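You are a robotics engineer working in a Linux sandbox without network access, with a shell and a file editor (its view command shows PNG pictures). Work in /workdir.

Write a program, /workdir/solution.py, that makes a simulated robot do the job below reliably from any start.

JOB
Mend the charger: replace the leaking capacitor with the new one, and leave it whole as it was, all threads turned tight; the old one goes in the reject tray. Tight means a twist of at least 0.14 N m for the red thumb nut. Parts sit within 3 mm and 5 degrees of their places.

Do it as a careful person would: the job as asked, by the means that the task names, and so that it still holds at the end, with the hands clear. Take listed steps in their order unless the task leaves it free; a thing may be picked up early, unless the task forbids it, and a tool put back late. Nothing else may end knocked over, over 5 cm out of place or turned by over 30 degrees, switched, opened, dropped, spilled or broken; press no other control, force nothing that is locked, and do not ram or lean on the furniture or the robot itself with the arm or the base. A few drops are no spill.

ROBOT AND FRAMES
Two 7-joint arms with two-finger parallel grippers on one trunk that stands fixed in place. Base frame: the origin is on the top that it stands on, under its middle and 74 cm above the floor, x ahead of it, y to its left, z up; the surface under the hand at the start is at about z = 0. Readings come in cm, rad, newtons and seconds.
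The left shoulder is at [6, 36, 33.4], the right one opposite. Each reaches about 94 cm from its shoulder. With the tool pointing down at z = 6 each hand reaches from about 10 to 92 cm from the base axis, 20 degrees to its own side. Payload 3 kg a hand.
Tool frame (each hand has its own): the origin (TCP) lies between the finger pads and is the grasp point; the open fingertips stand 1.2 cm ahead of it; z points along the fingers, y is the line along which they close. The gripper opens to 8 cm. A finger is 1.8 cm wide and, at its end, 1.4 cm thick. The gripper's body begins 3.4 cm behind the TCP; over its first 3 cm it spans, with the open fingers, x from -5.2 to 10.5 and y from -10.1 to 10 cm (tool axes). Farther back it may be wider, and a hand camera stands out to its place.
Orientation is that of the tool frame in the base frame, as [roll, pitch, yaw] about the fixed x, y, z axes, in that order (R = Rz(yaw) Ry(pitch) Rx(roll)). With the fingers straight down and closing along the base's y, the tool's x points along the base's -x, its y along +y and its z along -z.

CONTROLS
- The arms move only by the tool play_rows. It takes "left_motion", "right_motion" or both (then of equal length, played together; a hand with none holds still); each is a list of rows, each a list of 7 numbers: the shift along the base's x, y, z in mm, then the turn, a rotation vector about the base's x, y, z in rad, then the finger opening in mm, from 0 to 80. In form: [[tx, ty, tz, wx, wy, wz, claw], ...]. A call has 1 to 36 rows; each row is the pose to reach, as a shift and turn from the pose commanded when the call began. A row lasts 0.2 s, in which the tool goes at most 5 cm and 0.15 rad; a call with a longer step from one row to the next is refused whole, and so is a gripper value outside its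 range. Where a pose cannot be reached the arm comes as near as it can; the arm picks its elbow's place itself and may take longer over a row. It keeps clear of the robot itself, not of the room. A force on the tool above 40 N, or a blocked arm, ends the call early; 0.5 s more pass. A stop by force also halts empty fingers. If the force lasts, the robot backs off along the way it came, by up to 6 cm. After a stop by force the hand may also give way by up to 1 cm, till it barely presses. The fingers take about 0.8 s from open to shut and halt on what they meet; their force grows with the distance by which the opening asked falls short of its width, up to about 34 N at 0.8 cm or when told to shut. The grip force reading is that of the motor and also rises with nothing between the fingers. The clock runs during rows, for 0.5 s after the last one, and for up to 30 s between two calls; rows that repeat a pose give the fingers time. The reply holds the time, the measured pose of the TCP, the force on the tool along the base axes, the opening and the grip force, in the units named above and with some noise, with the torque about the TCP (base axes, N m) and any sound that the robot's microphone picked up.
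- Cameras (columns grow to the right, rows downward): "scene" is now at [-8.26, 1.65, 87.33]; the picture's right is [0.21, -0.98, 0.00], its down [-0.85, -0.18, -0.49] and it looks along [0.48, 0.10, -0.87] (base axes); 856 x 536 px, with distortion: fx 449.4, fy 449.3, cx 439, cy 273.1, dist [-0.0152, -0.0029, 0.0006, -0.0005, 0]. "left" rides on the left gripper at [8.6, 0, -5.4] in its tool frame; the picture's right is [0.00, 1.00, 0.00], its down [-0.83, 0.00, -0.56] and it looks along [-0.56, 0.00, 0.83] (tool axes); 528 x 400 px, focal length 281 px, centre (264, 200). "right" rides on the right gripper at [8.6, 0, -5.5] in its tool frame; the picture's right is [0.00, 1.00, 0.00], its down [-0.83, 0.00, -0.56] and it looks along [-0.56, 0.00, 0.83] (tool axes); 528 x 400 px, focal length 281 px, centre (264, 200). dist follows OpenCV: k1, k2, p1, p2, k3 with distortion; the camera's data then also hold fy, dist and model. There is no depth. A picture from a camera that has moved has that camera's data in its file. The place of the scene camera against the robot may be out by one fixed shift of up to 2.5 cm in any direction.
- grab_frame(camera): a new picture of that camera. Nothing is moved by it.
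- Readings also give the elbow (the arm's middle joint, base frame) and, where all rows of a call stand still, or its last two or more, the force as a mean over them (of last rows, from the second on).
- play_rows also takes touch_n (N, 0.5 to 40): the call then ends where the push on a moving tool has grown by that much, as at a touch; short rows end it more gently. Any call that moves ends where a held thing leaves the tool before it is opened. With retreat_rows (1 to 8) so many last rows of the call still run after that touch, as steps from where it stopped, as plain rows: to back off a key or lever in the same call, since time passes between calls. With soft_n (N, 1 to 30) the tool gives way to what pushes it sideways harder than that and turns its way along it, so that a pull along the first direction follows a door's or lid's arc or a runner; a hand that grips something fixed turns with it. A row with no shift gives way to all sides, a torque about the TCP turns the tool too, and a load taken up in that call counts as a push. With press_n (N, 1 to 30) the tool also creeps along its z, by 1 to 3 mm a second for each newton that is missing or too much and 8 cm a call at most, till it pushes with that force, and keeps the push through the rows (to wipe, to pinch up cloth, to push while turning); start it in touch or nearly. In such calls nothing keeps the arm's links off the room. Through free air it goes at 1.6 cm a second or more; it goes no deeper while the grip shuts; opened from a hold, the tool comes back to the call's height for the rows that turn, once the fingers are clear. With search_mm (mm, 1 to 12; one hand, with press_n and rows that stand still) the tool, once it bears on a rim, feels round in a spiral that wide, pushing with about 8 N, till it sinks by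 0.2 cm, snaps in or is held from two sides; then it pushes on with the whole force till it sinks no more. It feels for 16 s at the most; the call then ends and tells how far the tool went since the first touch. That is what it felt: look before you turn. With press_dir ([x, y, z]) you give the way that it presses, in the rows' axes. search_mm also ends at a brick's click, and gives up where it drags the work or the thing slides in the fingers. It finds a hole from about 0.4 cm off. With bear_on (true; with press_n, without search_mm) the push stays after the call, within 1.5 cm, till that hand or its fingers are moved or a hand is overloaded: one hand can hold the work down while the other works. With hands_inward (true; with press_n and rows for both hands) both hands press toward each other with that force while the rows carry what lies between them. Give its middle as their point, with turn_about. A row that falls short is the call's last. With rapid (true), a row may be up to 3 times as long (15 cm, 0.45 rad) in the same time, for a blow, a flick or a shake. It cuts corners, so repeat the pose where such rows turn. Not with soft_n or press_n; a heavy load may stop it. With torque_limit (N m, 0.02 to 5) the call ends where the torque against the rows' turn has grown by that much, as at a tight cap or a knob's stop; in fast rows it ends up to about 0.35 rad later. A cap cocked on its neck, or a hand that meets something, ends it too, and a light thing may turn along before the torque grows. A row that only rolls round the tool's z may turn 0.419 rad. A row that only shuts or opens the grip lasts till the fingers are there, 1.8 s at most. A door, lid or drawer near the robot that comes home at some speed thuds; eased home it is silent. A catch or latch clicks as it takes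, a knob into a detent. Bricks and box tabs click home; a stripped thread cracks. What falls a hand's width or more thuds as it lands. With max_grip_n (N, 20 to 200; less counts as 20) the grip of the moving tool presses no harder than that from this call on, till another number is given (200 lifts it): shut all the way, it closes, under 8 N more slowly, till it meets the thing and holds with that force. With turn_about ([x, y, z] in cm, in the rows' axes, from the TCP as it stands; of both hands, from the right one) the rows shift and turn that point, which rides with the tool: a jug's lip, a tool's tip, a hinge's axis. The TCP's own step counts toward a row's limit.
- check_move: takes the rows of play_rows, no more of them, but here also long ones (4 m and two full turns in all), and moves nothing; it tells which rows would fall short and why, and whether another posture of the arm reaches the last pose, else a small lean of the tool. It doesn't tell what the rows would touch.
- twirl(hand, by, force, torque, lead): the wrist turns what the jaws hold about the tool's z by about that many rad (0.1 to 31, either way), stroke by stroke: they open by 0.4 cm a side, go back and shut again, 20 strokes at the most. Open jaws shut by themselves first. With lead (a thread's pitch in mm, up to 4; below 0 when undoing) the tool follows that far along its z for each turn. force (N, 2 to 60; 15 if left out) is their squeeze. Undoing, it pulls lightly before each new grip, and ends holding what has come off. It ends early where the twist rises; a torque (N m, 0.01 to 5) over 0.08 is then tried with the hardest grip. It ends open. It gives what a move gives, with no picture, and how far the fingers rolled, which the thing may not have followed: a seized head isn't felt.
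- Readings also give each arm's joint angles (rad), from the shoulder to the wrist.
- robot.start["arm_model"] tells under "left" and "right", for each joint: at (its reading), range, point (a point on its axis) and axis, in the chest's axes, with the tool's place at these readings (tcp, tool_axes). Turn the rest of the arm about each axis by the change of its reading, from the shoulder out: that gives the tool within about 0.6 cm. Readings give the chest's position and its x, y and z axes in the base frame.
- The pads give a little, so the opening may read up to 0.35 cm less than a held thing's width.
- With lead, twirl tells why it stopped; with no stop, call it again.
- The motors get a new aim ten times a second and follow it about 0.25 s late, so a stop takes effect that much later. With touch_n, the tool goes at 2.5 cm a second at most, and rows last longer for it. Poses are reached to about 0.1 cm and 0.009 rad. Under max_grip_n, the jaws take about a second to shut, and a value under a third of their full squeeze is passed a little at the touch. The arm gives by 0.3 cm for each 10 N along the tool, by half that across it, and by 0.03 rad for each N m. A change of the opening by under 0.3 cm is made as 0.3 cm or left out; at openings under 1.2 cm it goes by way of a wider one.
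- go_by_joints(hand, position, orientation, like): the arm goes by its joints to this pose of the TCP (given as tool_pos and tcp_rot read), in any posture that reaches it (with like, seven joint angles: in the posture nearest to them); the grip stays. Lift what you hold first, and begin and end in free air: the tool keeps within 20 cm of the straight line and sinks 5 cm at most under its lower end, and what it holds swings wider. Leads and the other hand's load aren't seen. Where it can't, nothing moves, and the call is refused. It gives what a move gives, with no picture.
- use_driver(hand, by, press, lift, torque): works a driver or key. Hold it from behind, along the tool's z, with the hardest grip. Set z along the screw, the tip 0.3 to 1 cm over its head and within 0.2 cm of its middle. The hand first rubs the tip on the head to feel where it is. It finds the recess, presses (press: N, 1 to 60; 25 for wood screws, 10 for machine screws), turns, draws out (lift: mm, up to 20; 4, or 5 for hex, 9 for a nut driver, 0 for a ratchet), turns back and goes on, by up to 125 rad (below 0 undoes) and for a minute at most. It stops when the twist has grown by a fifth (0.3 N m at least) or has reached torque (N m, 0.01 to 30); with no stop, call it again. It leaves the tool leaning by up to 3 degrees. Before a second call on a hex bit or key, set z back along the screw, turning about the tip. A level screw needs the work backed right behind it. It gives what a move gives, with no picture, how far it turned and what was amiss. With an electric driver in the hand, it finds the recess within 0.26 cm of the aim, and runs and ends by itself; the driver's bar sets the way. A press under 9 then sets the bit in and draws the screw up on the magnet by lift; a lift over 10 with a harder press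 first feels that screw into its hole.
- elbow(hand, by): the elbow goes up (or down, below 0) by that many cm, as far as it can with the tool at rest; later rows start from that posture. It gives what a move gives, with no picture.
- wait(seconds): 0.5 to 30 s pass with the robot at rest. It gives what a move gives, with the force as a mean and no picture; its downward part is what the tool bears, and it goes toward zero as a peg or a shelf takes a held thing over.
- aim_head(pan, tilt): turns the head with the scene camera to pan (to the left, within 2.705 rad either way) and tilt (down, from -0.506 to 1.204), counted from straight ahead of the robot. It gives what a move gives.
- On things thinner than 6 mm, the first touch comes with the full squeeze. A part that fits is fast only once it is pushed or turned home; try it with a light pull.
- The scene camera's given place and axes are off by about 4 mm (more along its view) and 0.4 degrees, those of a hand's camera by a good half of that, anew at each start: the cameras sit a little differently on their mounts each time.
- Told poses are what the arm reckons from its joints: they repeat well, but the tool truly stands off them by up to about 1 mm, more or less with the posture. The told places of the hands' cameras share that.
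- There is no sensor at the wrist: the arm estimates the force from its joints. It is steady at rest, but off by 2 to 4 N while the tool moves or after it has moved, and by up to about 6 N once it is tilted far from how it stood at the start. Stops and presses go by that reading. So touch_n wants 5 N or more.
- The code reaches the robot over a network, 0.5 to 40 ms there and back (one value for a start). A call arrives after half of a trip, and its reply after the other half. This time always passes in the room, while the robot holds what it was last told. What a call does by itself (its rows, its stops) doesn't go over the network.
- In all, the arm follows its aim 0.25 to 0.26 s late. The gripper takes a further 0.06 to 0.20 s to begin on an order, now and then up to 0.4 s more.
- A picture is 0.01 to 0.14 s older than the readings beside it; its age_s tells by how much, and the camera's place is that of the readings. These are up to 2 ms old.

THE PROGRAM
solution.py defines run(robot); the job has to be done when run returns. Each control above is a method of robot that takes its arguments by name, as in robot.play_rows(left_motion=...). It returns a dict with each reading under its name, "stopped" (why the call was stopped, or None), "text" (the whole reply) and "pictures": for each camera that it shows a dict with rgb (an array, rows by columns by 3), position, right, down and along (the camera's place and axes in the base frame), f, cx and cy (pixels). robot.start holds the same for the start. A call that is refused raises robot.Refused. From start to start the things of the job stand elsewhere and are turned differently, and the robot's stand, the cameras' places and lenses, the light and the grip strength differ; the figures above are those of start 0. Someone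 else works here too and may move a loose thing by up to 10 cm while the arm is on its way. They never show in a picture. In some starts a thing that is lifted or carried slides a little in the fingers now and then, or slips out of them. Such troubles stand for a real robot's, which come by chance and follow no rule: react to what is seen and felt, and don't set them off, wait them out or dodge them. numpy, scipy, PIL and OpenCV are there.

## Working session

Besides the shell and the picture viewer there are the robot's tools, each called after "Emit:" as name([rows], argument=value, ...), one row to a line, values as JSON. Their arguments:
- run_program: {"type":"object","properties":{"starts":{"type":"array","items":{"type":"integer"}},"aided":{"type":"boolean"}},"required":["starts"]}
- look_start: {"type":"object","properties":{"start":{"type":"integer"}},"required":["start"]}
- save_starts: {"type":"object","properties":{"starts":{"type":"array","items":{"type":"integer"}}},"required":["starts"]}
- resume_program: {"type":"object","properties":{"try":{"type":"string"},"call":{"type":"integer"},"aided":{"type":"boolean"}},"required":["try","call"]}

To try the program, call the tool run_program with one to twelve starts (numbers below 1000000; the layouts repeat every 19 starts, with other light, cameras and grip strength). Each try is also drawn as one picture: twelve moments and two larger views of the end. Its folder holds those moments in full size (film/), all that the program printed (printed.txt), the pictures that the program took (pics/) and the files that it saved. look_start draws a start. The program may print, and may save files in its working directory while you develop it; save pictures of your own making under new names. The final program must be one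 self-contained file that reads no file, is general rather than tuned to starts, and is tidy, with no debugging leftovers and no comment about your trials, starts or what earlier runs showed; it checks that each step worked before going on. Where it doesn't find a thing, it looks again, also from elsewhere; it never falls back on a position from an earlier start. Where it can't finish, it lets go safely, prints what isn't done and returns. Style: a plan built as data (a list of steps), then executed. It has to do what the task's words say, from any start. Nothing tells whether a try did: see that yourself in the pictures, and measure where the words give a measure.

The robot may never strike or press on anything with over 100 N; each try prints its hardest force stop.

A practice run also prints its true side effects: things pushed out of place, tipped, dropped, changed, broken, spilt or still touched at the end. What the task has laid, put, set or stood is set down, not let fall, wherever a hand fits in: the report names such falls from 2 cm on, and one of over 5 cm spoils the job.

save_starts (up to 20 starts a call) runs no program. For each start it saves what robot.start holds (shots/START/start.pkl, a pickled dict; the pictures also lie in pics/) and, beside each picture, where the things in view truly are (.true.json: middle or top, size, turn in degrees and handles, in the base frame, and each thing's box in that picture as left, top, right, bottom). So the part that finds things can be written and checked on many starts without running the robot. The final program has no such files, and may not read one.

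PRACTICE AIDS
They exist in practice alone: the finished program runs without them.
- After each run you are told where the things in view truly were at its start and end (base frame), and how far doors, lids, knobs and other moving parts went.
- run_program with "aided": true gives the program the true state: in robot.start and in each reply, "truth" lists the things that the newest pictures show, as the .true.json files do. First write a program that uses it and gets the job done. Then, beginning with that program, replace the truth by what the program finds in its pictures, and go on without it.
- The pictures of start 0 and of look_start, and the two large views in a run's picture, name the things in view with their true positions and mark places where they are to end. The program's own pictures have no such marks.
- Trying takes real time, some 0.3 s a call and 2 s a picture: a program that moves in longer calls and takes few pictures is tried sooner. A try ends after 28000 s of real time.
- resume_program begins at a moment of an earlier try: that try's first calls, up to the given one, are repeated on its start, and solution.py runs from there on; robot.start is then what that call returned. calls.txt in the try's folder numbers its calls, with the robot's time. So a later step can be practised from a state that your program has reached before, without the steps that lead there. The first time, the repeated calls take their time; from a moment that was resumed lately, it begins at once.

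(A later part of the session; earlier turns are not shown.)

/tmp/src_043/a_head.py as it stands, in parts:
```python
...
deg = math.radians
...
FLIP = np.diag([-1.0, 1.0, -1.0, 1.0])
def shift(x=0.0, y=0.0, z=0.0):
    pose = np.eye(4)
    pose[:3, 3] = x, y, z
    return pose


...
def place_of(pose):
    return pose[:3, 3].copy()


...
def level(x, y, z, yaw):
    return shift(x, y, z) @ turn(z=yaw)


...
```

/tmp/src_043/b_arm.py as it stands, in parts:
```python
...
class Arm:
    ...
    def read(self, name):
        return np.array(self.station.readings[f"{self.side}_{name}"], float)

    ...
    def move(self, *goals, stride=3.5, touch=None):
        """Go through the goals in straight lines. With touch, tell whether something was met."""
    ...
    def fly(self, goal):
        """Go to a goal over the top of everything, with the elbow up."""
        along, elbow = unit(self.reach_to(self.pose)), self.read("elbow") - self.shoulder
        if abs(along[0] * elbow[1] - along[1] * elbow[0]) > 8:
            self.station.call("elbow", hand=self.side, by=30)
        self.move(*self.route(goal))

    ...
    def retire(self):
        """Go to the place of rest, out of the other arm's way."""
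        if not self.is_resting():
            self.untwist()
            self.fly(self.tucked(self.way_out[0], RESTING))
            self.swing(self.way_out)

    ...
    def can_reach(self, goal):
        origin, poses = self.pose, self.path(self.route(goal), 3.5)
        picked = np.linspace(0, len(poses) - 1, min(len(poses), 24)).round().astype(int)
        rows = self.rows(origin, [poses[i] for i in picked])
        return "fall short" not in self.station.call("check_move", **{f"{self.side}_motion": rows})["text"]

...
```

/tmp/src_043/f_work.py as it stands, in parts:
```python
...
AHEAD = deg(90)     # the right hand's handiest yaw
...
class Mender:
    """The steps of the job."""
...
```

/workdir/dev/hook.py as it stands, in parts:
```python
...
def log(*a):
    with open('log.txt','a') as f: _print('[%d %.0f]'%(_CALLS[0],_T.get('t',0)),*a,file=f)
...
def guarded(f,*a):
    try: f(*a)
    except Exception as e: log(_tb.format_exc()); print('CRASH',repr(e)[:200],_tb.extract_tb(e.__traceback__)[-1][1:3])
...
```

```bash
cd /workdir && cat dev/hook.py dev/lg.sh dev/see.py dev/sg.py dev/state.py dev/res.py build.sh dev/jl.py dev/vis.py dev/maps.py
```

```text
# ---- dev hook
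import pickle as _pk, time as _time, sys as _sys, traceback as _tb, base64 as _b64
np.set_printoptions(precision=2, suppress=True, linewidth=170)
_N=[0]; _CALLS=[0]; _T={}
NAMES={'charger':'charger','reject tray':'reject tray','old capacitor':'leaking capacitor','new capacitor':'new capacitor','board':'regulator board','guard':'slotted guard','first sleeve':'spacer sleeve','second sleeve':'spacer sleeve','first nut':'red thumb nut','second nut':'red thumb nut'}
def extra(r):
    std=('t:','left_','right_','chest','head pan','left joints','right joints')
    return ' | '.join(l for l in r['text'].split('\n') if l and not l.startswith(std))
_print=print
def log(*a):
    with open('log.txt','a') as f: _print('[%d %.0f]'%(_CALLS[0],_T.get('t',0)),*a,file=f)
def print(*a): log('***',*a); _print(_CALLS[0],*[str(x)[:150] for x in a])
_call=Station.call
def _dev_call(self,control,**k):
    r=_call(self,control,**k); _CALLS[0]+=1; _T['t']=self.readings['t']; _T['st']=self
    if control not in('grab_frame','check_move'): open('joints.txt','a').write('%d %s %s\n'%(_CALLS[0],control[:5],' '.join('%s %s'%(np.round(r[h+'_tool_pos']),np.round(r[h+'_joint angles'],1)) for h in('right','left'))))
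    if control=='grab_frame': _T['truth']=r.get('truth')
    elif control!='check_move' and (r.get('stopped') or 'heard' in r['text'] or control=='twirl' or 'press_n' in k or 'out of reach' in r['text']):
        h=k.get('hand') or ('left' if 'left_motion' in k else 'right')
        log('  ',control,'z%.2f'%r[h+'_tool_pos'][2],'F',r[h+'_contact_force'],'gap',r[h+'_finger_gap'],extra(r).replace('the force on the tool changed by as much as was asked','TOUCH').split('; the commanded pose')[0][:300],'T%s'%r[h+'_torque'] if control=='twirl' else '')
    return r
Station.call=_dev_call
_look=Arm.look
def _dev_look(self):
    v=_look(self); _N[0]+=1; f=_sys._getframe(1); pic=self.station.readings['pictures'][self.side]
    tag='/'.join(g.function for g in __import__('inspect').stack(0)[1:5])
    d=dict(pic={k:x for k,x in pic.items() if k!='rgb'},side=self.side,pose=self.pose,gap=self.gap,mount=self.mount.copy(),white=self.white,truth=_T.get('truth'),t=_T['t'],call=_CALLS[0],tag=tag,step=_T.get('step'),state=snap(_T['m']) if 'm' in _T else None,png=cv2.imencode('.png',pic['rgb'])[1])
    _pk.dump(d,open('v%03d.pkl'%_N[0],'wb'))
    return v
Arm.look=_dev_look
def err(part):
    if part.offset is None: return 'unknown'
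    m=carry(part.pose,[0,-3.2,5.6]) if part.kind is CHARGER else part.middle
    ts=[t for t in _T.get('truth') or [] if t['name']==NAMES[part.name] and 'centre' in t]
    s='%s yaw%.1f tilt%.1f'%(m,math.degrees(yaw_of(part.pose)),math.degrees(math.acos(np.clip(part.pose[2,2],-1,1))))
    if ts:
        t=min(ts,key=lambda t:np.linalg.norm(m-t['centre'])); s+=' err%s true %s/%s'%(m-t['centre'],t['yaw'],t['tilt'])
    return s
def after(name,say):
    f=getattr(Mender,name)
    def g(self,*a,**k):
        r=f(self,*a,**k); log('  ',name,say(self,r,*a)); return r
    setattr(Mender,name,g)
def holdof(p):
    h=FLIP@p.offset if abs(p.offset[2,2])>.5 else p.offset; return 'hold%s rot%s'%(place_of(p.offset),np.degrees(turn_of(h)).round(1))
after('find',lambda m,r,p:p.name+' '+err(p))
after('gauge',lambda m,r,p,*a:holdof(p)+' s%.2f '%_T['sup']+err(p))
after('examine',lambda m,r,p,spot:'%s at %s %s '%(p.name,spot.round(),_T.get('sight'))+err(p))
_sight=Bench.sightings
def _ds(self,t,vs,near=None):
    t0=_time.process_time(); r=_sight(self,t,vs,near); _T['sight']=' '.join('s%.2f/m%.0f/t%.0f/z%.1f'%(f.support,f.merit,math.degrees(tilt_of(f.pose)),lowest(t.kind,f.pose)) for f in r[:3])+' n%d %.0fs'%(len(r),_time.process_time()-t0); return r
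Bench.sightings=_ds
after('gauge_blades',lambda m,r,p:'%s hold%s spin%.1f '%(p.carrier.side,place_of(p.offset),math.degrees(yaw_of((FLIP if p.carrier is m.right else turn(y=deg(90)))@p.offset)))+err(p))
def tooltxt(t): return '%s yaw%.0f lean%.0f'%(place_of(t).round(1),math.degrees(yaw_of(t@FLIP)),math.degrees(math.asin(-(t@FLIP)[2,0])))
after('choose_grasp',lambda m,r,p,d:'%s %s w%.1f %s awk%.1f'%(r.arm.side,r.use,r.width,tooltxt(r.tool),awkwardness(r.arm,r.tool,r.width,m.bench.relief(without=p))))
after('choose_place',lambda m,r,p,pose,rest:'%s tilt%.0f rest%.0f'%(tooltxt(r@pose@inverse(p.offset)),math.degrees(tilt_of(pose)),math.degrees(tilt_of(rest))))
after('place_in_tray',lambda m,r,p:tooltxt(r@inverse(p.offset)))
after('set_down',lambda m,r,p:'%s s%.2f '%(p.name,_T['sup'])+err(p))
after('take',lambda m,r,a,p:holdof(p)+' gap%.2f'%a.gap)
_wring=Arm.wring
def _dw(self):
    L=[]; mv=self.move
    def m2(*a,**k): mv(*a,**k); L.append('%.2f/%.2f'%(self.read('torque')[2],self.gap))
    self.move=m2
    try: r=_wring(self)
    finally: del self.move
    log('   wring %.2f'%r,' '.join(L[8:]),'idle %.2f'%np.mean([float(x.split('/')[0]) for x in L[:8]])); return r
Arm.wring=_dw
def things(m): return {'charger':m.bench.charger,'reject tray':m.bench.tray,**m.bench.parts}
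_fit=fit
def fit(*a,**k):
    r=_fit(*a,**k); _T['sup']=r.support; return r
after('confirm',lambda m,r,p,v:'%s d%s dyaw%.1f s%.2f'%(p.name,place_of(r)-place_of(p.pose),math.degrees(yaw_of(r@inverse(p.pose))),_T['sup']))
after('slide_home',lambda m,r,p,g:'%s left %.2f F%s'%(p.name,r,m.right.read('contact_force')))
def snap(m,full=False):
    nm=lambda c:None if c is None else getattr(c,'side',None) or c.name
    return dict(things={k:(nm(p.carrier),p.offset) for k,p in things(m).items()},parking={k:p.parking for k,p in things(m).items()},last={k:p.last_seen for k,p in things(m).items()},heights=m.bench.heights.astype(np.uint8) if full else None,arms={a.side:(a.mount,a.white,a.opening,nm(a.load)) for a in(m.left,m.right)})
def restore(m,s):
    by={**things(m),'left':m.left,'right':m.right,None:None}
    for k,(c,o) in s['things'].items(): by[k].carrier,by[k].offset,by[k].parking=by[c],o,s['parking'][k]
    for k,(mo,w,op,l) in s['arms'].items(): a=by[k]; a.mount,a.white,a.opening,a.load=mo,w,op,by[l]
    for k,x in s.get('last',{}).items(): by[k].last_seen=x
    m.bench.heights=s['heights'].astype(np.float32)
def resumed(robot):
    S=min(_pk.loads(__import__('zlib').decompress(_b64.b64decode(STATE))),key=lambda S:abs(S['t']-robot.start['t'])); robot.start['arm_model']=S['arm_model']; m=_T['m']=Mender(robot); restore(m,S['state']); _CALLS[0]=S['call']
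    for a in(m.left,m.right):
        if a.load is None or S['lost']: a.opening,a.load=min(a.gap,8),None
    if S['lost']: p=m.bench.parts[S['lost']]; p.carrier,p.offset,p.last_seen=None,None,(m.right.pose if not m.right.is_resting() else m.left.pose)@FLIP
    return m,S
_carry_out=carry_out
def carry_out(m,step):
    _T['m']=m; i=_T['step']=PLAN.index(step) if step in PLAN else 99
    _pk.dump(dict(state=snap(m,True),call=_CALLS[0],arm_model=m.right.station.readings['arm_model']),open('s%02d.pkl'%i,'wb'))
    if i==3: log(str({n[:8]:p.parking is not None and (*place_of(p.parking)[:2].round().astype(int).tolist(),round(math.degrees(yaw_of(p.parking)))) for n,p in m.bench.parts.items()}))
    log('STEP',i,step.words,'j',m.right.read('joint angles')[[0,1,2,6]].round(1))
    return _carry_out(m,step)
def steps(m,a,b=None):
    for s in PLAN[a:b]:
        if not carry_out(m,s): return print('gave up')
_run=run
def guarded(f,*a):
    try: f(*a)
    except Exception as e: log(_tb.format_exc()); print('CRASH',repr(e)[:200],_tb.extract_tb(e.__traceback__)[-1][1:3])
def run(robot): guarded(_run,robot)
#!/bin/bash
# lg.sh RUN from to : log lines by call number
awk -v a=$2 -v b=$3 '{n=substr($1,2)+0; if(n>=a&&n<=b) print}' /workdir/runs/$1/log.txt | sed -e 's/^\[\([0-9]*\) [0-9]*\] */\1 /' -e 's/  */ /g' -e 's/stopped in row [0-9]* ([a-z]* hand): //' -e 's/While trying to [^:]*: //' -e 's/ tilt0.0//' -e 's/out of reach, approached as far as the arm can/OOR/' | cut -c1-${4:-170}
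# see.py RUN call... : the pictures taken at (or next after) these calls, with the believed state drawn
exec(open('/workdir/dev/vis.py').read())
def at(r,calls):
    vs=runviews('/workdir/runs/'+r,True); out=[]
    for c in calls:
        v=next(v for v in vs if v.d['call']>=c); v.arm=FakeArm(v.d['side']); v.arm.mount,v.arm.white=v.d['mount'],v.d['white'] if v.d['white'] is not None else mat_colour(v.rgb); out.append(v)
    return out
if __name__=='__main__' and len(sys.argv)>2:
    ims=[]
    for a in sys.argv[1:]:
        if '_' in a: r=a; continue
        v=at(r,[int(a)])[0]; ims.append(label(v.rgb[:,:,::-1].copy(),'%s %d %s'%(r[-2:],v.d['call'],v.d['tag'][:28])))
    sheet(ims,3 if len(ims)>4 else 2,sc=.8 if len(ims)>4 else 1)
# sg.py RUN part from to : sightings of a lost part in the saved views, against the truth
__name__='x'; exec(open('/workdir/dev/see.py').read())
import time
NAMES={'old capacitor':'leaking capacitor','board':'regulator board','guard':'slotted guard','first sleeve':'spacer sleeve','second sleeve':'spacer sleeve','first nut':'red thumb nut','second nut':'red thumb nut'}
r,name,a,z=sys.argv[1],sys.argv[2].replace('_',' '),int(sys.argv[3]),int(sys.argv[4])
S=max((s for s in(pickle.load(open(f,'rb')) for f in sorted(glob.glob('runs/'+r+'/s[0-9]*.pkl'))) if s['call']<=a),key=lambda s:s['call'])
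vs=[v for v in runviews('runs/'+r,True) if a<=v.d['call']<=z]; prev=None; ims=[]
for v in vs:
    b=benchof(v); b.heights=S['state']['heights'].astype(np.float32); p=b.th[name]; p.carrier=p.offset=None; p.last_seen=UPRIGHT
    others=[o.middle for o in b.placed() if o.kind is p.kind]
    ts=[t for t in v.d['truth'] or [] if t['name']==NAMES.get(name,name) and 'centre' in t and all(math.dist(t['centre'],o)>1 for o in others)]
    show=lambda fs:' | '.join('s%.2f m%.0f t%.0f h%.0f %s'%(f.support,f.merit,math.degrees(tilt_of(f.pose)),math.degrees(heading_of(p.kind,f.pose)),middle_of(p.kind,f.pose).round(1) if f is fs[0] else '') for f in fs[:4])
    t0=time.time(); fs=b.sightings(p,[v])
    print(v.d['call'],v.d['side'][0],[(t['centre'],t['tilt']) for t in ts][:1],show(fs),'n%d %.1fs'%(len(fs),time.time()-t0))
    if ts and prev is not None and prev.arm is v.arm:
        f2=b.sightings(p,[prev,v],near=np.array(ts[0]['centre'])); print('     pair',show(f2)); fs=f2 or fs
    if ts:
        c=v.project(np.array(ts[0]['centre'])); im=draw(v,[(p.kind.patches,fs[0].pose)] if fs else [],sc=3); cl=cv2.resize(classes(v),None,fx=3,fy=3,interpolation=0)
        ims.append(label(np.vstack([cv2.getRectSubPix(i,(200,180),tuple((3*c).tolist())) for i in(im,cl)]),str(v.d['call'])))
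    prev=v
sheet(ims[:16],8)
# state.py RUN:CALL:STEP[:LAST[:lost part]] ... -> dev/st.py with the states embedded (state of the last picture up to that call, or of the step's start)
import sys,pickle,base64,zlib,glob,re
out=[]
for a in sys.argv[1:]:
    r,call,step,last,lost=(a.split(':')+['',''])[:5]; r='/workdir/runs/'+r; call=int(call)
    S=max((s for s in(pickle.load(open(f,'rb')) for f in sorted(glob.glob(r+'/s[0-9]*.pkl'))) if s['call']<=call),key=lambda s:s['call'])
    for f in sorted(glob.glob(r+'/v*.pkl')):
        d=pickle.load(open(f,'rb'))
        if S['call']<d['call']<=call: S['state']={**d['state'],'heights':S['state']['heights']}
    t=[l for l in open(r+'/calls.txt') if re.match(r'\s*%d\b'%call,l)][0]; print(a,t.strip()[:100])
    S.update(call=call,step=int(step),last=int(last) if last else None,lost=lost.replace('_',' '),t=float(re.search(r'([0-9.]+) ?s',t).group(1))); out.append(S)
open('/workdir/dev/st.py','w').write('STATE=%r\n'%base64.b64encode(zlib.compress(pickle.dumps(out))))

def _res(robot):
    m,S=resumed(robot); m.recover(); steps(m,S['step'],S['last'] and S['last']+1)
def run(robot): guarded(_res,robot)
#!/bin/bash
# build.sh -> clean solution; build.sh x.py ... -> with dev hook and extra files
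cd /workdir
if [ $# = 0 ]; then cat src/*.py > solution.py; else (cat src/*.py dev/hook.py; for f in "$@"; do cat dev/$f; done) > solution.py; fi
python3 -m py_compile solution.py
import sys,re,numpy as np
last=None
for l in open(sys.argv[1]+'/joints.txt'):
    n=int(l.split()[0])
    if not int(sys.argv[2])<=n<=int(sys.argv[3]): continue
    g=[np.array(x.split(),float) for x in re.findall(r'\[([^\]]*)\]',l)]; k=2 if len(sys.argv)>4 else 0
    p,q=g[k],g[k+1]
    if last is None or np.abs(p-last[0]).max()>6 or np.abs(q-last[1]).max()>.35:
        print('%d%s (%d,%d,%d) %.1f %.1f %.1f|%.1f;'%(n,l.split()[1][0],*p,*q[:3],q[6]),end=' '); last=p,q
print()
import sys,os; sys.path.insert(0,'/workdir/dev')
import glob as _g
exec(compile(''.join(open(_f).read() for _f in sorted(_g.glob('/workdir/src/*.py'))),'src','exec'),globals())
from ds import load,old,tr,glob,pickle
np.set_printoptions(precision=2,suppress=True,linewidth=200)
class FakeArm:
    def __init__(s,side='right'): s.mount=np.zeros(6); s.white=None; s.side=side
def mkview(d,arm):
    arm.pose,arm.gap=d['pose'],d['gap']; v=View(d['pic'],arm); v.d=d; return v
def runviews(r,calibrated=False):
    arms={'left':FakeArm('left'),'right':FakeArm()}
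    vs=[mkview(d,arms[d['side']]) for d in map(load,sorted(glob.glob(r+'/v*.pkl')))]
    for s,a in arms.items():
        p=[v for v in vs if v.arm is a]
        if p:
            a.white=p[-1].d.get('white'); 
            if a.white is None: a.white=mat_colour(p[0].rgb)
            if calibrated: a.mount=p[-1].d['mount']
    return vs
def oldview(f,arm,gap):
    p=old(f); cam=shift(*p['position']); cam[:3,:3]=np.array([p['right'],p['down'],p['along']]).T
    m=shift(8.6,0,-5.45); m[:3,:3]=np.array([[0,1,0],[-.8274,0,-.5617],[-.5617,0,.8274]]).T
    return mkview(dict(pic=p,pose=cam@inverse(m),gap=gap),arm)
def draw(v,items,sc=1,crop=None,reach=3):
    im=v.rgb[:,:,::-1].copy(); im[v.hidden]=im[v.hidden]//2+np.array([60,0,60],np.uint8)
    im=cv2.resize(im,None,fx=sc,fy=sc,interpolation=cv2.INTER_CUBIC); allp=[]
    for patches,pose in items:
        for patch,pts,px,n in outline(v,patches,pose):
            o=v.edges(px,n,patch.colour,patch.around,reach); allp.append(px)
            for p,k in zip(px,o):
                c=(0,0,255) if not np.isfinite(k) else (0,255,0) if abs(k)<1.2 else (0,255,255)
                cv2.circle(im,tuple(((p+.5)*sc*8-4).round().astype(int).tolist()),8 if sc>1 else 5,c,-1,cv2.LINE_AA,3)
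    if crop:
        c=(np.vstack(allp).mean(0) if allp else np.array([264,200]))*sc; w,h=crop
        im=cv2.getRectSubPix(im,(w,h),(float(np.clip(c[0],w/2,im.shape[1]-w/2)),float(np.clip(c[1],h/2,im.shape[0]-h/2))))
    return im
PAL={'mat':(90,140,90),'green':(0,255,0),'red':(0,0,255),'orange':(0,140,255),'beige':(120,220,240),'steel blue':(200,150,60),'blue':(255,0,0),'grey':(150,150,150),'white':(255,255,255),'brown':(0,60,110)}
def classes(v):
    im=np.zeros_like(v.rgb); im[:]=(120,0,120)
    for k in ('grey','mat','green','brown','orange','red','steel blue','blue','beige'): im[v.mask(k)]=PAL[k]
    im[v.mask('white')&(np.indices(im.shape[:2]).sum(0)%2==0)]=255
    return im
def sheet(ims,cols,out='/tmp/m.png',sc=1):
    H=max(i.shape[0] for i in ims);W=max(i.shape[1] for i in ims)
    ims=[cv2.copyMakeBorder(i,0,H-i.shape[0],0,W-i.shape[1],0) for i in ims]
    while len(ims)%cols: ims.append(np.zeros_like(ims[0]))
    im=np.vstack([np.hstack(ims[i:i+cols]) for i in range(0,len(ims),cols)])
    cv2.imwrite(out,im if sc==1 else cv2.resize(im,None,fx=sc,fy=sc,interpolation=cv2.INTER_AREA))
def label(im,t): cv2.putText(im,t,(4,14),0,0.5,(0,255,255),1); return im
def dims(model,P0,obs,fixed=(),iters=(8,5,3,3)):
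    "obs: list of [views,pose,slack]; refines the dimensions and the poses together"
    keys=[k for k in P0 if k not in fixed]; n=len(obs); mk=lambda P:model(type('P',(),P)); P0=dict(P0)
    for reach in iters:
        rows=[];rhs=[];M=mk(P0); Md={key:mk({**P0,key:P0[key]+.01}) for key in keys}
        for i,(vs,pose,slack) in enumerate(obs):
            for v in vs:
                for patch,pts,px,nr in outline(v,M,pose):
                    o=v.edges(px,nr,patch.colour,patch.around,reach); g=np.isfinite(o); pts,px,nr,o=pts[g],px[g],nr[g],o[g]
                    if not len(o): continue
                    k=[j for j,m in enumerate(M) if m is patch][0]; J=np.zeros((len(o),len(keys)+6*n))
                    lo,hi=patch.corners.min(0),patch.corners.max(0); fr=(pts-lo)/np.maximum(hi-lo,1e-9)
                    for j,key in enumerate(keys):
                        c2=Md[key][k].corners; l2,h2=c2.min(0),c2.max(0)
                        J[:,j]=((v.project(carry(pose,l2+fr*(h2-l2)))-px)*nr).sum(1)/.01
                    for a in range(6):
                        d=np.zeros(6);d[a]=1e-3; J[:,len(keys)+6*i+a]=((v.project(carry(pose@nudge(d),pts))-px)*nr).sum(1)/1e-3
                    w=1/np.sqrt(1+(o/(reach/4))**2); rows.append(J*w[:,None]); rhs.append(o*w)
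        pri=np.r_[[.3]*len(keys),np.concatenate([np.maximum(o[2],1e-6) for o in obs])]
        A=np.vstack(rows+[np.diag(1/pri)]);b=np.r_[np.concatenate(rhs),np.zeros(len(pri))]
        x=np.linalg.lstsq(A,b,rcond=None)[0]
        for j,k in enumerate(keys): P0[k]=round(float(P0[k]+x[j]),3)
        for i,o in enumerate(obs): o[1]=o[1]@nudge(x[len(keys)+6*i:][:6])
    print('rms %.2f'%np.std(b-A@x),P0); return mk(P0)
def benchof(v):
    "Bench as the program knew it when the picture was taken"
    b=Bench(); th={'charger':b.charger,'reject tray':b.tray,**b.parts}; s=v.d['state']
    class A(Arm):
        pose=v.tool
        def __init__(s): pass
    arm=A(); by={**th,'left':arm,'right':arm,None:None}
    for k,(c,o) in s['things'].items(): th[k].carrier,th[k].offset=by[c],o
    b.th=th; b.held=[p for k,p in th.items() if s['things'][k][0]==v.d['side']]; return b
__name__='x'
exec(open('/workdir/dev/park.py').read())
def restored(r,step,upto=0):
    S=pickle.load(open('%s/s%02d.pkl'%(r,step),'rb'))['state']; m=Mender(Rb); b=m.bench
    th={'charger':b.charger,'reject tray':b.tray,**b.parts}; by={**th,'left':m.left,'right':m.right,None:None}
    for k,(c,o) in S['things'].items(): th[k].carrier,th[k].offset,th[k].parking=by[c],o,S['parking'][k]
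    b.heights=S['heights'].astype(np.float32); return m
def pmap(m,sc=4):
    im=topmap(m,sc); H,W=im.shape[:2]
    px=lambda p:(np.array([W,H])-((p[:,:2]-CORNER)/CELL+.5)[:,::-1]*sc).astype(np.int32)
    for p in m.bench.parts.values():
        if p.parking is not None:
            s=np.vstack(solids_of(p.kind,p.parking)); cv2.polylines(im,[px(s[hull_of(s[:,:2])])],True,(255,255,255),1)
    for c,r in(((6,-36),NEAREST),((6,-36),80),((6,36),17)): cv2.circle(im,px(np.array([c]))[0].tolist(),int(r/CELL*sc),(0,255,0),1)
    return im[int(10*sc):,int(10*sc):-int(20*sc)]
```

```bash
cd /workdir; bash dev/lg.sh 043_start42 370 420 200; echo; bash dev/lg.sh 043_start44 190 260 200
```

```text
372 elbow z28.18 F [-1.2, 1.5, -1.0] gap 2.96 right hand OOR: row 1 
384 *** the guard is nowhere to be seen.
387 find charger [25.95 19.86 5.6 ] yaw90.6 err[-0.05 -0.14 0. ] true -90.0/0
393 examine guard at [28. 36. 1.] s0.98/m100/t0/z-0.0 n1 0s unknown
395 elbow z28.84 F [-0.5, 1.9, -0.3] gap 2.96 right hand OOR: row 1 
398 elbow z28.08 F [-1.3, 0.9, 0.1] gap 2.96 right hand OOR: row 1 
410 *** the guard is nowhere to be seen.
413 find charger [25.96 19.85 5.6 ] yaw90.6 err[-0.04 -0.15 0. ] true -90.0/0
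419 examine guard at [28. 36. 1.] s0.97/m99/t0/z-0.0 n1 0s unknown

190 find charger [30.86 15.09 5.6 ] yaw90.5 err[-0.04 0.09 -0. ] true -90.0/0
197 examine new capacitor at [26. 30. 2.] s0.68/m12/t90/z0.0 s0.67/m11/t90/z0.0 s0.64/m11/t90/z0.0 n15 1s unknown
203 *** the new capacitor is nowhere to be seen.
206 find charger [30.92 15.04 5.6 ] yaw90.1 err[ 0.02 0.04 -0. ] true -90.0/0
212 examine new capacitor at [26. 30. 2.] s0.51/m8/t88/z-0.0 s0.46/m8/t90/z0.0 s0.52/m7/t90/z0.0 n15 1s unknown
218 *** the new capacitor is nowhere to be seen.
221 find charger [30.93 15.15 5.6 ] yaw90.2 err[ 0.03 0.15 -0. ] true -90.0/0
227 examine new capacitor at [26. 30. 2.] s0.62/m14/t90/z0.0 s0.68/m12/t90/z0.0 s0.75/m11/t92/z-0.1 n15 1s unknown
233 *** the new capacitor is nowhere to be seen.
236 find charger [30.93 15.1 5.6 ] yaw90.0 err[ 0.03 0.1 -0. ] true -90.0/0
242 examine new capacitor at [26. 30. 1.] s0.72/m14/t90/z0.0 s0.61/m13/t90/z0.0 s0.71/m13/t90/z0.0 n15 1s unknown
248 *** the new capacitor is nowhere to be seen.
251 find charger [30.9 15.15 5.6 ] yaw90.2 err[-0. 0.15 -0. ] true -90.0/0
257 examine new capacitor at [27. 30. 2.] s0.44/m5/t86/z-0.0 s0.43/m4/t89/z0.0 s0.33/m3/t90/z0.0 n15 1s unknown
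```

```bash
cd /workdir && bash dev/lg.sh 043_start54 215 300 200; echo; bash dev/lg.sh 043_start31 235 300 200
```

```text
221 examine new capacitor at [ 4. 17. 2.] s0.74/m36/t90/z0.0 s0.70/m36/t90/z0.0 s0.70/m34/t90/z0.0 n15 1s unknown
234 *** the new capacitor is nowhere to be seen.
237 find charger [26.03 20.06 5.6 ] yaw90.2 err[ 0.03 0.06 -0. ] true -90.0/0
247 examine new capacitor at [ 4. 17. 2.] s0.71/m37/t90/z0.0 s0.75/m37/t90/z0.0 s0.73/m36/t90/z0.0 n12 1s unknown
260 *** the new capacitor is nowhere to be seen.
263 find charger [26.05 20.05 5.6 ] yaw90.2 err[ 0.05 0.05 -0. ] true -90.0/0
270 examine new capacitor at [ 4. 17. 2.] s0.74/m36/t90/z0.0 s0.73/m36/t90/z0.0 s0.69/m35/t90/z0.0 n15 1s unknown
283 *** the new capacitor is nowhere to be seen.
286 find charger [26.04 20.05 5.6 ] yaw90.1 err[ 0.04 0.05 -0. ] true -90.0/0
293 examine new capacitor at [ 4. 17. 2.] s0.74/m36/t90/z0.0 s0.69/m35/t90/z0.0 s0.69/m33/t90/z0.0 n15 1s unknown

235 elbow z31.51 F [-1.0, 0.2, 0.2] gap 4.37 right hand OOR: row 1 
242 elbow z28.80 F [-0.2, -0.4, 0.2] gap 4.37 right hand OOR: row 1 
245 elbow z28.15 F [0.2, -1.5, -0.5] gap 4.37 right hand OOR: row 1 
257 *** the new capacitor is nowhere to be seen.
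260 find charger [35.82 20.07 5.6 ] yaw89.8 err[-0.08 0.07 -0. ] true -90.0/0
263 examine new capacitor at [19. 33. 2.] s0.81/m35/t90/z0.0 s0.70/m29/t90/z0.0 s0.68/m28/t90/z0.0 n15 1s unknown
273 elbow z31.42 F [0.5, -1.1, -0.4] gap 4.37 right hand OOR: row 1 
280 elbow z28.78 F [1.1, -1.6, -0.8] gap 4.37 right hand OOR: row 1 
283 elbow z28.19 F [0.1, 0.4, -1.1] gap 4.37 right hand OOR: row 1 
295 *** the new capacitor is nowhere to be seen.
298 find charger [35.83 20.06 5.6 ] yaw89.9 err[-0.07 0.06 -0. ] true -90.0/0
```

```bash
cd /workdir && for x in "42 355 396" "44 188 204" "54 205 235" "31 218 246"; do set -- $x; echo "== $1"; awk -v a=$2 -v b=$3 '$1+0>=a && $1+0<=b' runs/043_start$1/calls.txt | cut -c1-40 | awk '{printf "%s:%s ", $1, substr($4,1,5)}'; echo; python3 dev/jl.py runs/043_start$1 $2 $3;  bash dev/lg.sh 043_start$1 $2 $3 200; done; head -3 runs/043_start42/calls.txt
```

```text
== 42
355:play_ 356:play_ 357:play_ 358:play_ 359:check 360:play_ 361:grab_ 362:check 363:play_ 364:grab_ 365:check 366:play_ 367:grab_ 368:check 369:elbow 370:play_ 371:grab_ 372:elbow 373:play_ 374:go_by 375:check 376:play_ 377:grab_ 378:check 379:check 380:play_ 381:grab_ 382:check 383:play_ 384:grab_ 385:check 386:play_ 387:grab_ 388:check 389:play_ 390:grab_ 391:check 392:play_ 393:grab_ 394:check 395:elbow 396:play_ 
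355p (23,14,14) 0.6 0.3 0.7|-0.1; 363p (26,-1,31) 0.4 -0.2 0.7|-0.5; 366p (30,25,29) 0.5 0.6 0.9|-0.1; 370p (30,12,28) -0.4 0.3 1.6|-1.6; 373p (49,-6,37) -1.4 0.2 2.0|0.2; 374g (49,-6,37) 0.5 -0.1 0.1|-0.0; 376p (29,-10,28) 1.0 -0.6 -0.1|-2.1; 380p (22,15,28) 0.9 0.1 0.3|0.7; 383p (40,6,30) 0.7 0.2 0.3|-0.5; 386p (26,15,18) 0.8 0.2 0.4|-0.3; 389p (26,0,31) 0.8 -0.2 0.3|-0.4; 392p (30,25,29) 0.5 0.6 0.9|-0.1; 396p (30,12,28) -0.4 0.4 1.6|-1.6; 
356 play_rows z9.08 F [-1.6, 0.9, -0.3] gap 1.46 TOUCH 
356 slide_home first sleeve left -0.02 F[-1.6 0.9 -0.3]
358 STEP 15 put the guard back j [ 0.6 0.4 0.6 -0.1]
361 find charger [25.95 19.95 5.6 ] yaw90.5 err[-0.05 -0.05 -0. ] true -90.0/0
367 examine guard at [28. 36. 1.] s0.98/m100/t0/z-0.0 n1 0s unknown
369 elbow z28.74 F [-0.2, 2.1, -0.8] gap 2.96 right hand OOR: row 1 
372 elbow z28.18 F [-1.2, 1.5, -1.0] gap 2.96 right hand OOR: row 1 
384 *** the guard is nowhere to be seen.
387 find charger [25.95 19.86 5.6 ] yaw90.6 err[-0.05 -0.14 0. ] true -90.0/0
393 examine guard at [28. 36. 1.] s0.98/m100/t0/z-0.0 n1 0s unknown
395 elbow z28.84 F [-0.5, 1.9, -0.3] gap 2.96 right hand OOR: row 1 
== 44
188:check 189:play_ 190:grab_ 191:check 192:check 193:play_ 194:grab_ 195:check 196:play_ 197:grab_ 198:check 199:check 200:check 201:check 202:check 203:check 204:check 
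189p (31,10,18) 2.1 0.3 -1.0|-0.8; 193p (26,-1,31) 2.2 -0.3 -1.0|-0.2; 196p (24,29,18) 1.0 0.6 0.4|-2.2; 
190 find charger [30.86 15.09 5.6 ] yaw90.5 err[-0.04 0.09 -0. ] true -90.0/0
197 examine new capacitor at [26. 30. 2.] s0.68/m12/t90/z0.0 s0.67/m11/t90/z0.0 s0.64/m11/t90/z0.0 n15 1s unknown
203 *** the new capacitor is nowhere to be seen.
== 54
205:elbow 206:play_ 207:grab_ 208:check 209:play_ 210:grab_ 211:check 212:check 213:play_ 214:grab_ 215:check 216:play_ 217:grab_ 218:check 219:check 220:check 221:check 222:check 223:play_ 224:grab_ 225:check 226:play_ 227:grab_ 228:check 229:check 230:check 231:check 232:check 233:check 234:check 235:check 
205e (11,17,18) 0.8 0.2 0.7|0.3; 206p (26,15,18) 0.6 0.2 0.6|-0.2; 209p (15,20,18) 0.9 0.3 0.5|1.0; 213p (8,15,18) 0.5 0.3 1.0|-1.9; 216p (11,16,18) 0.8 0.2 0.7|0.0; 223p (10,16,18) 0.6 0.2 0.8|-0.9; 226p (11,16,18) 0.9 0.2 0.6|1.1; 
205 elbow z18.03 F [-0.1, 0.1, -1.7] gap 4.38 right hand OOR: row 1 
207 find charger [26.03 20.07 5.6 ] yaw90.2 err[ 0.03 0.07 -0. ] true -90.0/0
221 examine new capacitor at [ 4. 17. 2.] s0.74/m36/t90/z0.0 s0.70/m36/t90/z0.0 s0.70/m34/t90/z0.0 n15 1s unknown
234 *** the new capacitor is nowhere to be seen.
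== 31
218:check 219:check 220:play_ 221:grab_ 222:check 223:play_ 224:grab_ 225:check 226:check 227:play_ 228:grab_ 229:check 230:play_ 231:grab_ 232:check 233:play_ 234:grab_ 235:elbow 236:play_ 237:go_by 238:check 239:play_ 240:grab_ 241:check 242:elbow 243:play_ 244:grab_ 245:elbow 246:play_ 
220p (20,22,18) 1.0 0.4 0.4|0.9; 223p (19,23,18) 0.9 0.4 0.4|0.5; 227p (20,21,18) 1.0 0.3 0.3|1.4; 230p (25,24,18) 0.9 0.4 0.3|0.9; 233p (26,-1,32) -0.6 0.6 1.9|0.0; 235e (26,-1,32) -1.7 0.2 2.9|-0.3; 236p (49,-6,37) -1.5 0.2 2.2|0.1; 237g (49,-6,37) 0.6 -0.1 0.0|-0.0; 239p (30,25,29) 0.5 0.6 0.9|-0.1; 243p (30,12,28) -0.4 0.3 1.6|-1.6; 246p (49,-6,37) -1.4 0.3 2.0|0.2; 
228 examine new capacitor at [18. 21. 3.] n0 0s unknown
235 elbow z31.51 F [-1.0, 0.2, 0.2] gap 4.37 right hand OOR: row 1 
242 elbow z28.80 F [-0.2, -0.4, 0.2] gap 4.37 right hand OOR: row 1 
245 elbow z28.15 F [0.2, -1.5, -0.5] gap 4.37 right hand OOR: row 1 
1 1.6 s play_rows
2 2.5 s go_by_joints
3 5.0 s go_by_joints
```

```bash
cd /workdir && python3 dev/jl.py runs/043_start44 0 200; grep -E '^(186|187|189|193|196) ' runs/043_start44/joints.txt;  bash dev/lg.sh 043_start44 150 190 200; tail -12 runs/043_start44/log.txt | cut -c1-200
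```

```text
1p (48,0,29) 0.6 0.1 0.1|0.7; 5p (26,0,31) 0.9 -0.2 0.3|-0.4; 7p (30,25,29) 0.5 0.6 0.9|-0.1; 10p (30,12,28) -0.4 0.3 1.6|-1.7; 12p (49,-6,37) -1.3 0.3 2.0|0.2; 13g (49,-6,37) 0.6 -0.1 0.1|-0.0; 14p (29,-10,28) 1.0 -0.7 -0.1|-2.1; 16p (27,15,18) 1.2 0.2 -0.0|-2.8; 18p (26,15,21) 1.3 0.2 -0.1|-2.0; 20p (28,15,18) 1.4 0.2 -0.2|-1.2; 22p (29,16,21) 1.5 0.2 -0.4|0.3; 24p (28,15,18) 1.6 0.3 -0.5|1.0; 26p (28,13,18) 1.4 0.2 -0.2|-0.5; 43t (28,9,12) 0.3 0.4 0.8|-3.1; 44p (28,9,12) 0.8 0.3 0.3|-0.3; 45t (28,9,12) -0.0 0.5 1.1|-3.4; 46p (28,9,12) 0.6 0.3 0.5|-0.3; 47t (28,9,12) -0.1 0.6 1.1|-3.4; 48p (28,9,13) 0.7 0.2 0.4|1.1; 49p (28,9,14) 0.8 0.2 0.3|1.5; 51p (28,9,18) 0.6 0.1 0.5|-0.4; 53p (21,-7,6) 0.7 0.1 0.3|-0.2; 60p (31,10,18) 0.5 0.2 0.5|-0.4; 63p (28,21,14) 0.8 0.5 0.5|-0.2; 68t (28,21,12) 0.3 0.8 1.0|-3.3; 69p (28,21,12) 0.8 0.5 0.4|-0.1; 70t (28,21,12) 0.3 0.8 1.0|-3.3; 71p (28,21,12) 0.8 0.5 0.4|-0.1; 72t (28,21,12) 0.3 0.8 1.0|-3.3; 75e (28,21,18) 0.5 0.5 0.8|-3.5; 76p (28,21,18) 1.0 0.4 0.2|-0.3; 78p (29,-16,6) 0.7 0.1 -0.0|-0.8; 85p (31,10,18) 0.8 0.2 0.3|-0.5; 90p (28,15,11) 0.9 0.4 0.3|-0.3; 95p (28,15,18) 0.8 0.2 0.3|-0.3; 98p (14,16,6) 1.1 0.5 0.3|0.1; 105p (31,10,18) 0.7 0.2 0.4|-0.4; 110p (28,9,9) 0.8 0.3 0.3|-0.3; 114p (28,9,18) 0.7 0.1 0.4|-0.4; 117p (23,-3,6) 0.8 0.2 0.3|-0.3; 124p (31,10,18) 0.6 0.2 0.4|-0.4; 127p (28,21,14) 0.8 0.5 0.4|-0.2; 136p (14,-7,6) 0.7 0.1 0.5|-0.1; 137p (14,-7,4) 1.1 0.2 0.1|0.2; 143p (31,10,18) 0.6 0.2 0.5|-0.4; 148p (28,15,9) 0.7 0.5 0.4|-0.2; 152p (28,15,18) 0.7 0.3 0.5|-0.3; 155p (14,16,7) 0.9 0.5 0.5|0.1; 163p (33,-4,18) 0.5 -0.1 0.4|-0.8; 166p (31,10,18) 0.6 0.2 0.5|-0.4; 169p (28,15,14) 0.8 0.3 0.4|0.4; 171p (28,15,6) 0.8 0.5 0.3|0.4; 176p (28,15,18) 0.7 0.3 0.4|0.3; 179p (33,-2,8) 1.0 0.2 -0.1|2.1; 182p (33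,-2,5) 1.5 0.4 -0.6|2.0; 186p (33,-4,18) 2.0 -0.2 -1.1|-0.4; 189p (31,10,18) 2.1 0.3 -1.0|-0.8; 193p (26,-1,31) 2.2 -0.3 -1.0|-0.2; 196p (24,29,18) 1.0 0.6 0.4|-2.2; 
186 play_ [33. -4. 18.] [ 2.  -0.2 -1.1  2.6 -0.4  0.6 -0.4] [-17.  63.  29.] [-2.2 -0.6 -0.1  2.7 -0.   1.   0. ]
189 play_ [31. 10. 18.] [ 2.1  0.3 -1.   2.3  0.4  0.7 -0.8] [-17.  63.  29.] [-2.2 -0.6 -0.1  2.7 -0.   1.   0. ]
193 play_ [26. -1. 31.] [ 2.2 -0.3 -1.   2.2 -0.4  1.5 -0.2] [-17.  63.  29.] [-2.2 -0.6 -0.1  2.7 -0.   1.   0. ]
196 play_ [24. 29. 18.] [ 1.   0.6  0.4  1.7 -0.3  0.9 -2.2] [-17.  63.  29.] [-2.2 -0.6 -0.1  2.7 -0.   1.   0. ]
150 take hold[0.02 0. 1.78] rot[0. 0.2 0. ] gap2.96
154 choose_place [14. 16. 3.4] yaw90 lean0 tilt0 rest0
156 confirm guard d[ 0.03 -0.02 0. ] dyaw0.3 s0.92
158 play_rows z3.42 F [1.5, 0.6, 0.9] gap 2.96 TOUCH 
161 set_down board s0.81 [14.04 15.91 2.81] yaw89.8 err[-0.06 0.01 -0.09] true -90.0/0
161 STEP 9 put the leaking capacitor in the reject tray j [0.9 0.5 0.4 0.2]
164 find reject tray [33.11 -2.29 1.4 ] yaw77.1 err[ 0.01 0.11 -0. ] true -103.0/0
167 find charger [30.92 15.11 5.6 ] yaw90.1 err[ 0.02 0.11 -0. ] true -90.0/0
170 confirm charger d[ 0.06 -0.07 0. ] dyaw-0.1 s0.74
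174 take hold[ 0.02 -0. 3.66] rot[-0.1 -0.2 35.1] gap2.86
175 play_rows z7.57 F [2.4, -1.0, -3.6] gap 2.86 heard: pop 
178 place_in_tray [33.4 -2.3 4.4] yaw-13 lean-20
180 confirm reject tray d[-0.06 0.09 0. ] dyaw0.1 s0.67
182 play_rows z4.75 F [1.4, 0.5, 0.9] gap 2.86 TOUCH 
187 find reject tray [32.94 -2.25 1.4 ] yaw76.8 err[-0.16 0.15 -0. ] true -103.0/0
187 STEP 10 gather what has gone astray j [ 2. -0.2 -1.1 -0.4]
187 STEP 11 plug in the new capacitor j [ 2. -0.2 -1.1 -0.4]
190 find charger [30.86 15.09 5.6 ] yaw90.5 err[-0.04 0.09 -0. ] true -90.0/0
[282 701]    elbow z19.89 F [1.3, 0.6, -2.3] gap 4.37 right hand out of reach, approached as far as the arm can: row 1 
[283 702]    play_rows z19.89 F [1.3, 0.6, -2.2] gap 4.37 right hand out of reach, approached as far as the arm can: row 1 (row 1: the arm would meet the other arm; short by 3.0 cm and 0.0 rad) 
[283 702] *** While trying to let go: the right hand cannot reach [ 39. -24.  29.].
[284 703]    elbow z19.89 F [1.3, 0.6, -2.2] gap 4.37 right hand out of reach, approached as far as the arm can: row 1 
[285 703]    play_rows z19.89 F [1.3, 0.7, -2.2] gap 4.37 right hand out of reach, approached as far as the arm can: row 1 (row 1: the arm would meet the other arm; short by 3.0 cm and 0.0 rad) 
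[285 703] *** While trying to let go: the right hand cannot reach [ 39. -24.  29.].
[286 704]    elbow z19.89 F [1.3, 0.7, -2.3] gap 4.37 right hand out of reach, approached as far as the arm can: row 1 
[287 705]    play_rows z19.89 F [1.3, 0.6, -2.2] gap 4.37 right hand out of reach, approached as far as the arm can: row 1 (row 1: the arm would meet the other arm; short by 3.0 cm and 0.0 rad) 
[287 705] *** While trying to let go: the right hand cannot reach [ 39. -24.  29.].
[288 706]    elbow z19.89 F [1.3, 0.6, -2.1] gap 4.37 right hand out of reach, approached as far as the arm can: row 1 
[289 706]    play_rows z19.89 F [1.2, 0.6, -2.2] gap 4.37 right hand out of reach, approached as far as the arm can: row 1 (row 1: the arm would meet the other arm; short by 3.0 cm and 0.0 rad) 
[289 706] *** While trying to let go: the right hand cannot reach [ 39. -24.  29.].
```

```bash
cd /workdir && python3 dev/see.py 043_start44 197 043_start54 210 214 217 043_start31 221 240 && cat dev/park.py | head -30
```

```text
exec(open('/workdir/dev/vis.py').read())
import time
S=pickle.load(open('/workdir/runs/019_start2/s00.pkl','rb'))
class Rb:
    start={'arm_model':S['arm_model'],'chest position':[0,0,33.4],'left_finger_gap':8,'right_finger_gap':8}
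def mender(r,n=11):
    vs=runviews(r)[:n]; m=Mender(Rb); b=m.bench; [b.note(v) for v in vs]
    for t in (b.charger,b.tray,b.parts['new capacitor']):
        for v in vs:
            if t.offset is None: t.offset=b.recognise(t,v)
    return m,vs
def topmap(m,sc=3):
    h=m.bench.relief(); im=cv2.applyColorMap((np.minimum(h,12)*21).astype(np.uint8),cv2.COLORMAP_JET)
    return cv2.resize(im[::-1,::-1],None,fx=sc,fy=sc,interpolation=cv2.INTER_NEAREST)
if __name__=='__main__':
  ims=[]
  for r in sorted(glob.glob('runs/018*'))+sorted(glob.glob('runs/019*')):
    m,vs=mender(r); b=m.bench; out=[]
    t0=time.time(); m.right.can_reach=lambda t:True; m.share_out_the_mat()
    for n,p in b.parts.items():
        if n=='old capacitor': continue
        out.append('NONE '+n if p.parking is None else '%s%d,%d,%d'%(n[0],*place_of(p.parking)[:2].round(),round(math.degrees(yaw_of(p.parking)))))
        if p.parking is not None and n!='new capacitor': p.carrier,p.offset=None,p.parking
    print(r,out,'%.1fs'%(time.time()-t0)); ims.append(label(topmap(m,sc=2),r))
  sheet(ims,4)
```

View /tmp/m.png

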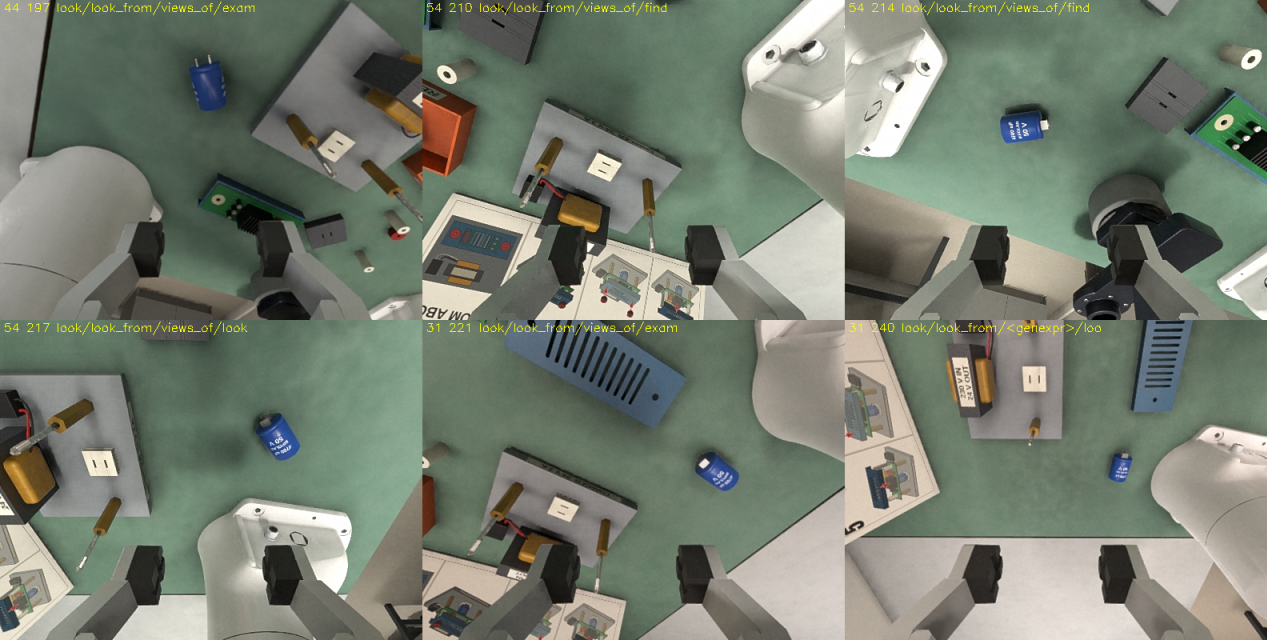

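```bash
cd /workdir && cat > dev/r1.py <<'EOF'
def _r1(robot):
    m=_T['m']=Mender(robot); L,R=m.left,m.right
    L.retire()
    for i,(pan,tilt) in enumerate(((1.3,0.5),(2.2,0.5))):
        robot.aim_head(pan=pan,tilt=tilt); cv2.imwrite('room%d.png'%i,robot.grab_frame(camera='scene')['pictures']['scene']['rgb'][:,:,::-1])
    robot.aim_head(pan=0.2,tilt=1.0)
    def chart(tag):
        R.fly(level(26,5,18,AHEAD)@FLIP); log(tag,L.read('joint angles'),L.read('elbow'),place_of(L.pose))
        for z in (2,30):
          for y in (38,34,30,26,22,18):
            row=''
            for x in (6,10,14,18,22,26):
                for yaw in (0,45,90,135,180):
                    row+='o' if R.can_reach(level(x,y,z,deg(yaw))@FLIP) else '.'
                row+=' '
            log(z,y,row)
    chart('tucked')
    b=deg(130)
    L.move(level(6,36,29,b)@shift(50)@FLIP); chart('stretched')
def run(robot): guarded(_r1,robot)
EOF
./build.sh r1.py
```

```text
(no output)
```

Emit:
run_program(starts=[3])

```text
start 3: the program ran to its end; ended at 27 s after 732 calls; force stops 0; side effects: none; picture: runs/044_start3/film.png
truly, at the start (base frame, cm): regulator board middle [22.8, 15.0, 7.9], turned -90.0 degrees; slotted guard middle [22.8, 15.0, 9.5], turned -90.0 degrees; new capacitor middle [12.1, 14.3, 1.5], turned -30.0 degrees; red thumb nut middle [22.8, 20.8, 10.9], turned -90.0 degrees; red thumb nut middle [22.8, 9.2, 10.9], turned -90.0 degrees; reject tray top [32.5, -3.2, 0.4], turned 93.0 degrees; charger leaflet middle [52.4, 20.7, 13.3], turned -88.0 degrees; reject tray middle [32.5, -3.2, 1.4], turned -87.0 degrees; charger middle [26.0, 15.0, 5.6], turned -90.0 degrees
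truly, at the end (base frame, cm): regulator board middle [22.8, 15.0, 7.9], turned -90.0 degrees; spacer sleeve middle [22.8, 9.2, 8.5], turned -90.0 degrees; slotted guard middle [22.8, 15.0, 9.5], turned -90.0 degrees; new capacitor middle [12.1, 14.3, 1.5], turned -30.0 degrees; red thumb nut middle [22.8, 20.8, 10.9], turned -90.0 degrees; red thumb nut middle [22.8, 9.2, 10.9], turned -90.0 degrees; reject tray top [32.5, -3.2, 0.4], turned 93.0 degrees; charger middle [26.0, 15.0, 5.6], turned -90.0 degrees; reject tray middle [32.5, -3.2, 1.4], turned -87.0 degrees; capacitor holder middle [11.5, 2.9, 0.6], turned -80.0 degrees; charger leaflet middle [52.4, 20.7, 13.3], turned -88.0 degrees; yellow plug middle [22.6, -23.4, 0.7], turned -20.0 degrees; black plug middle [18.7, -24.2, 0.7], turned -20.0 degrees; red plug middle [26.3, -26.2, 0.7], turned -20.0 degrees; white plug middle [15.0, -25.4, 0.7], turned -20.0 degrees
```

```bash
cd /workdir && cut -d' ' -f3- runs/044_start3/log.txt; python3 -c "
import cv2,numpy as np
cv2.imwrite('/tmp/m.png',cv2.resize(np.hstack([cv2.imread('runs/044_start3/room%d.png'%i) for i in (1,0)]),None,fx=.7,fy=.7))"
```

```text
tucked [-2.22 -0.56 -0.05  2.73 -0.03  0.97  0.02] [11.5 28.1 64.6] [-16.84  63.23  28.99]
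2 38 ..... ..... ..... ..... ..... ..... 
2 34 ..... ..... ..... ..... ..... ....o 
2 30 ..... ..... ..... ..... ...oo .oooo 
2 26 ..... ..... ..... ..... ...oo ooooo 
2 22 ..... ..... ..... o.ooo ooooo ooooo 
2 18 ..oo. ..oo. ..oo. ooooo ooooo ooooo 
30 38 ..... ..... ..... ..... ..... ..... 
30 34 ..... ..... ..... ..... ..... ..... 
30 30 ..... ..... ..... ..... ..... ..... 
30 26 ..... ..... ..... ..... ..... ..... 
30 22 ..... ..... ..... ..... ..... ooooo 
30 18 ..o.. ..... ..... ..... ooooo ooooo 
stretched [-2.17 -0.09 -0.09  2.29 -0.01  0.94  0.01] [ 2.41 39.89 65.6 ] [-26.13  74.28  28.99]
2 38 ..... ..... ..... ..... ..... ...oo 
2 34 ..... ..... ..... ..... ..... .o.oo 
2 30 ..... ..... ..... ..... ...oo .oooo 
2 26 ..... ..... ..... ..... ...oo ooooo 
2 22 ..... ..... ..oo. o.ooo ooooo ooooo 
2 18 ..oo. ..oo. ..oo. ooooo ooooo ooooo 
30 38 ..... ..... ..... ..... ..... ...oo 
30 34 ..... ..... ..... ..... ..... ...oo 
30 30 ..... ..... ..... ..... o..oo o.ooo 
30 26 ..... ..... ...o. ..oo. ooooo ooooo 
30 22 ..... ..oo. ..oo. ooooo ooooo ooooo 
30 18 ..oo. ooooo ooooo ooooo ooooo ooooo 
```

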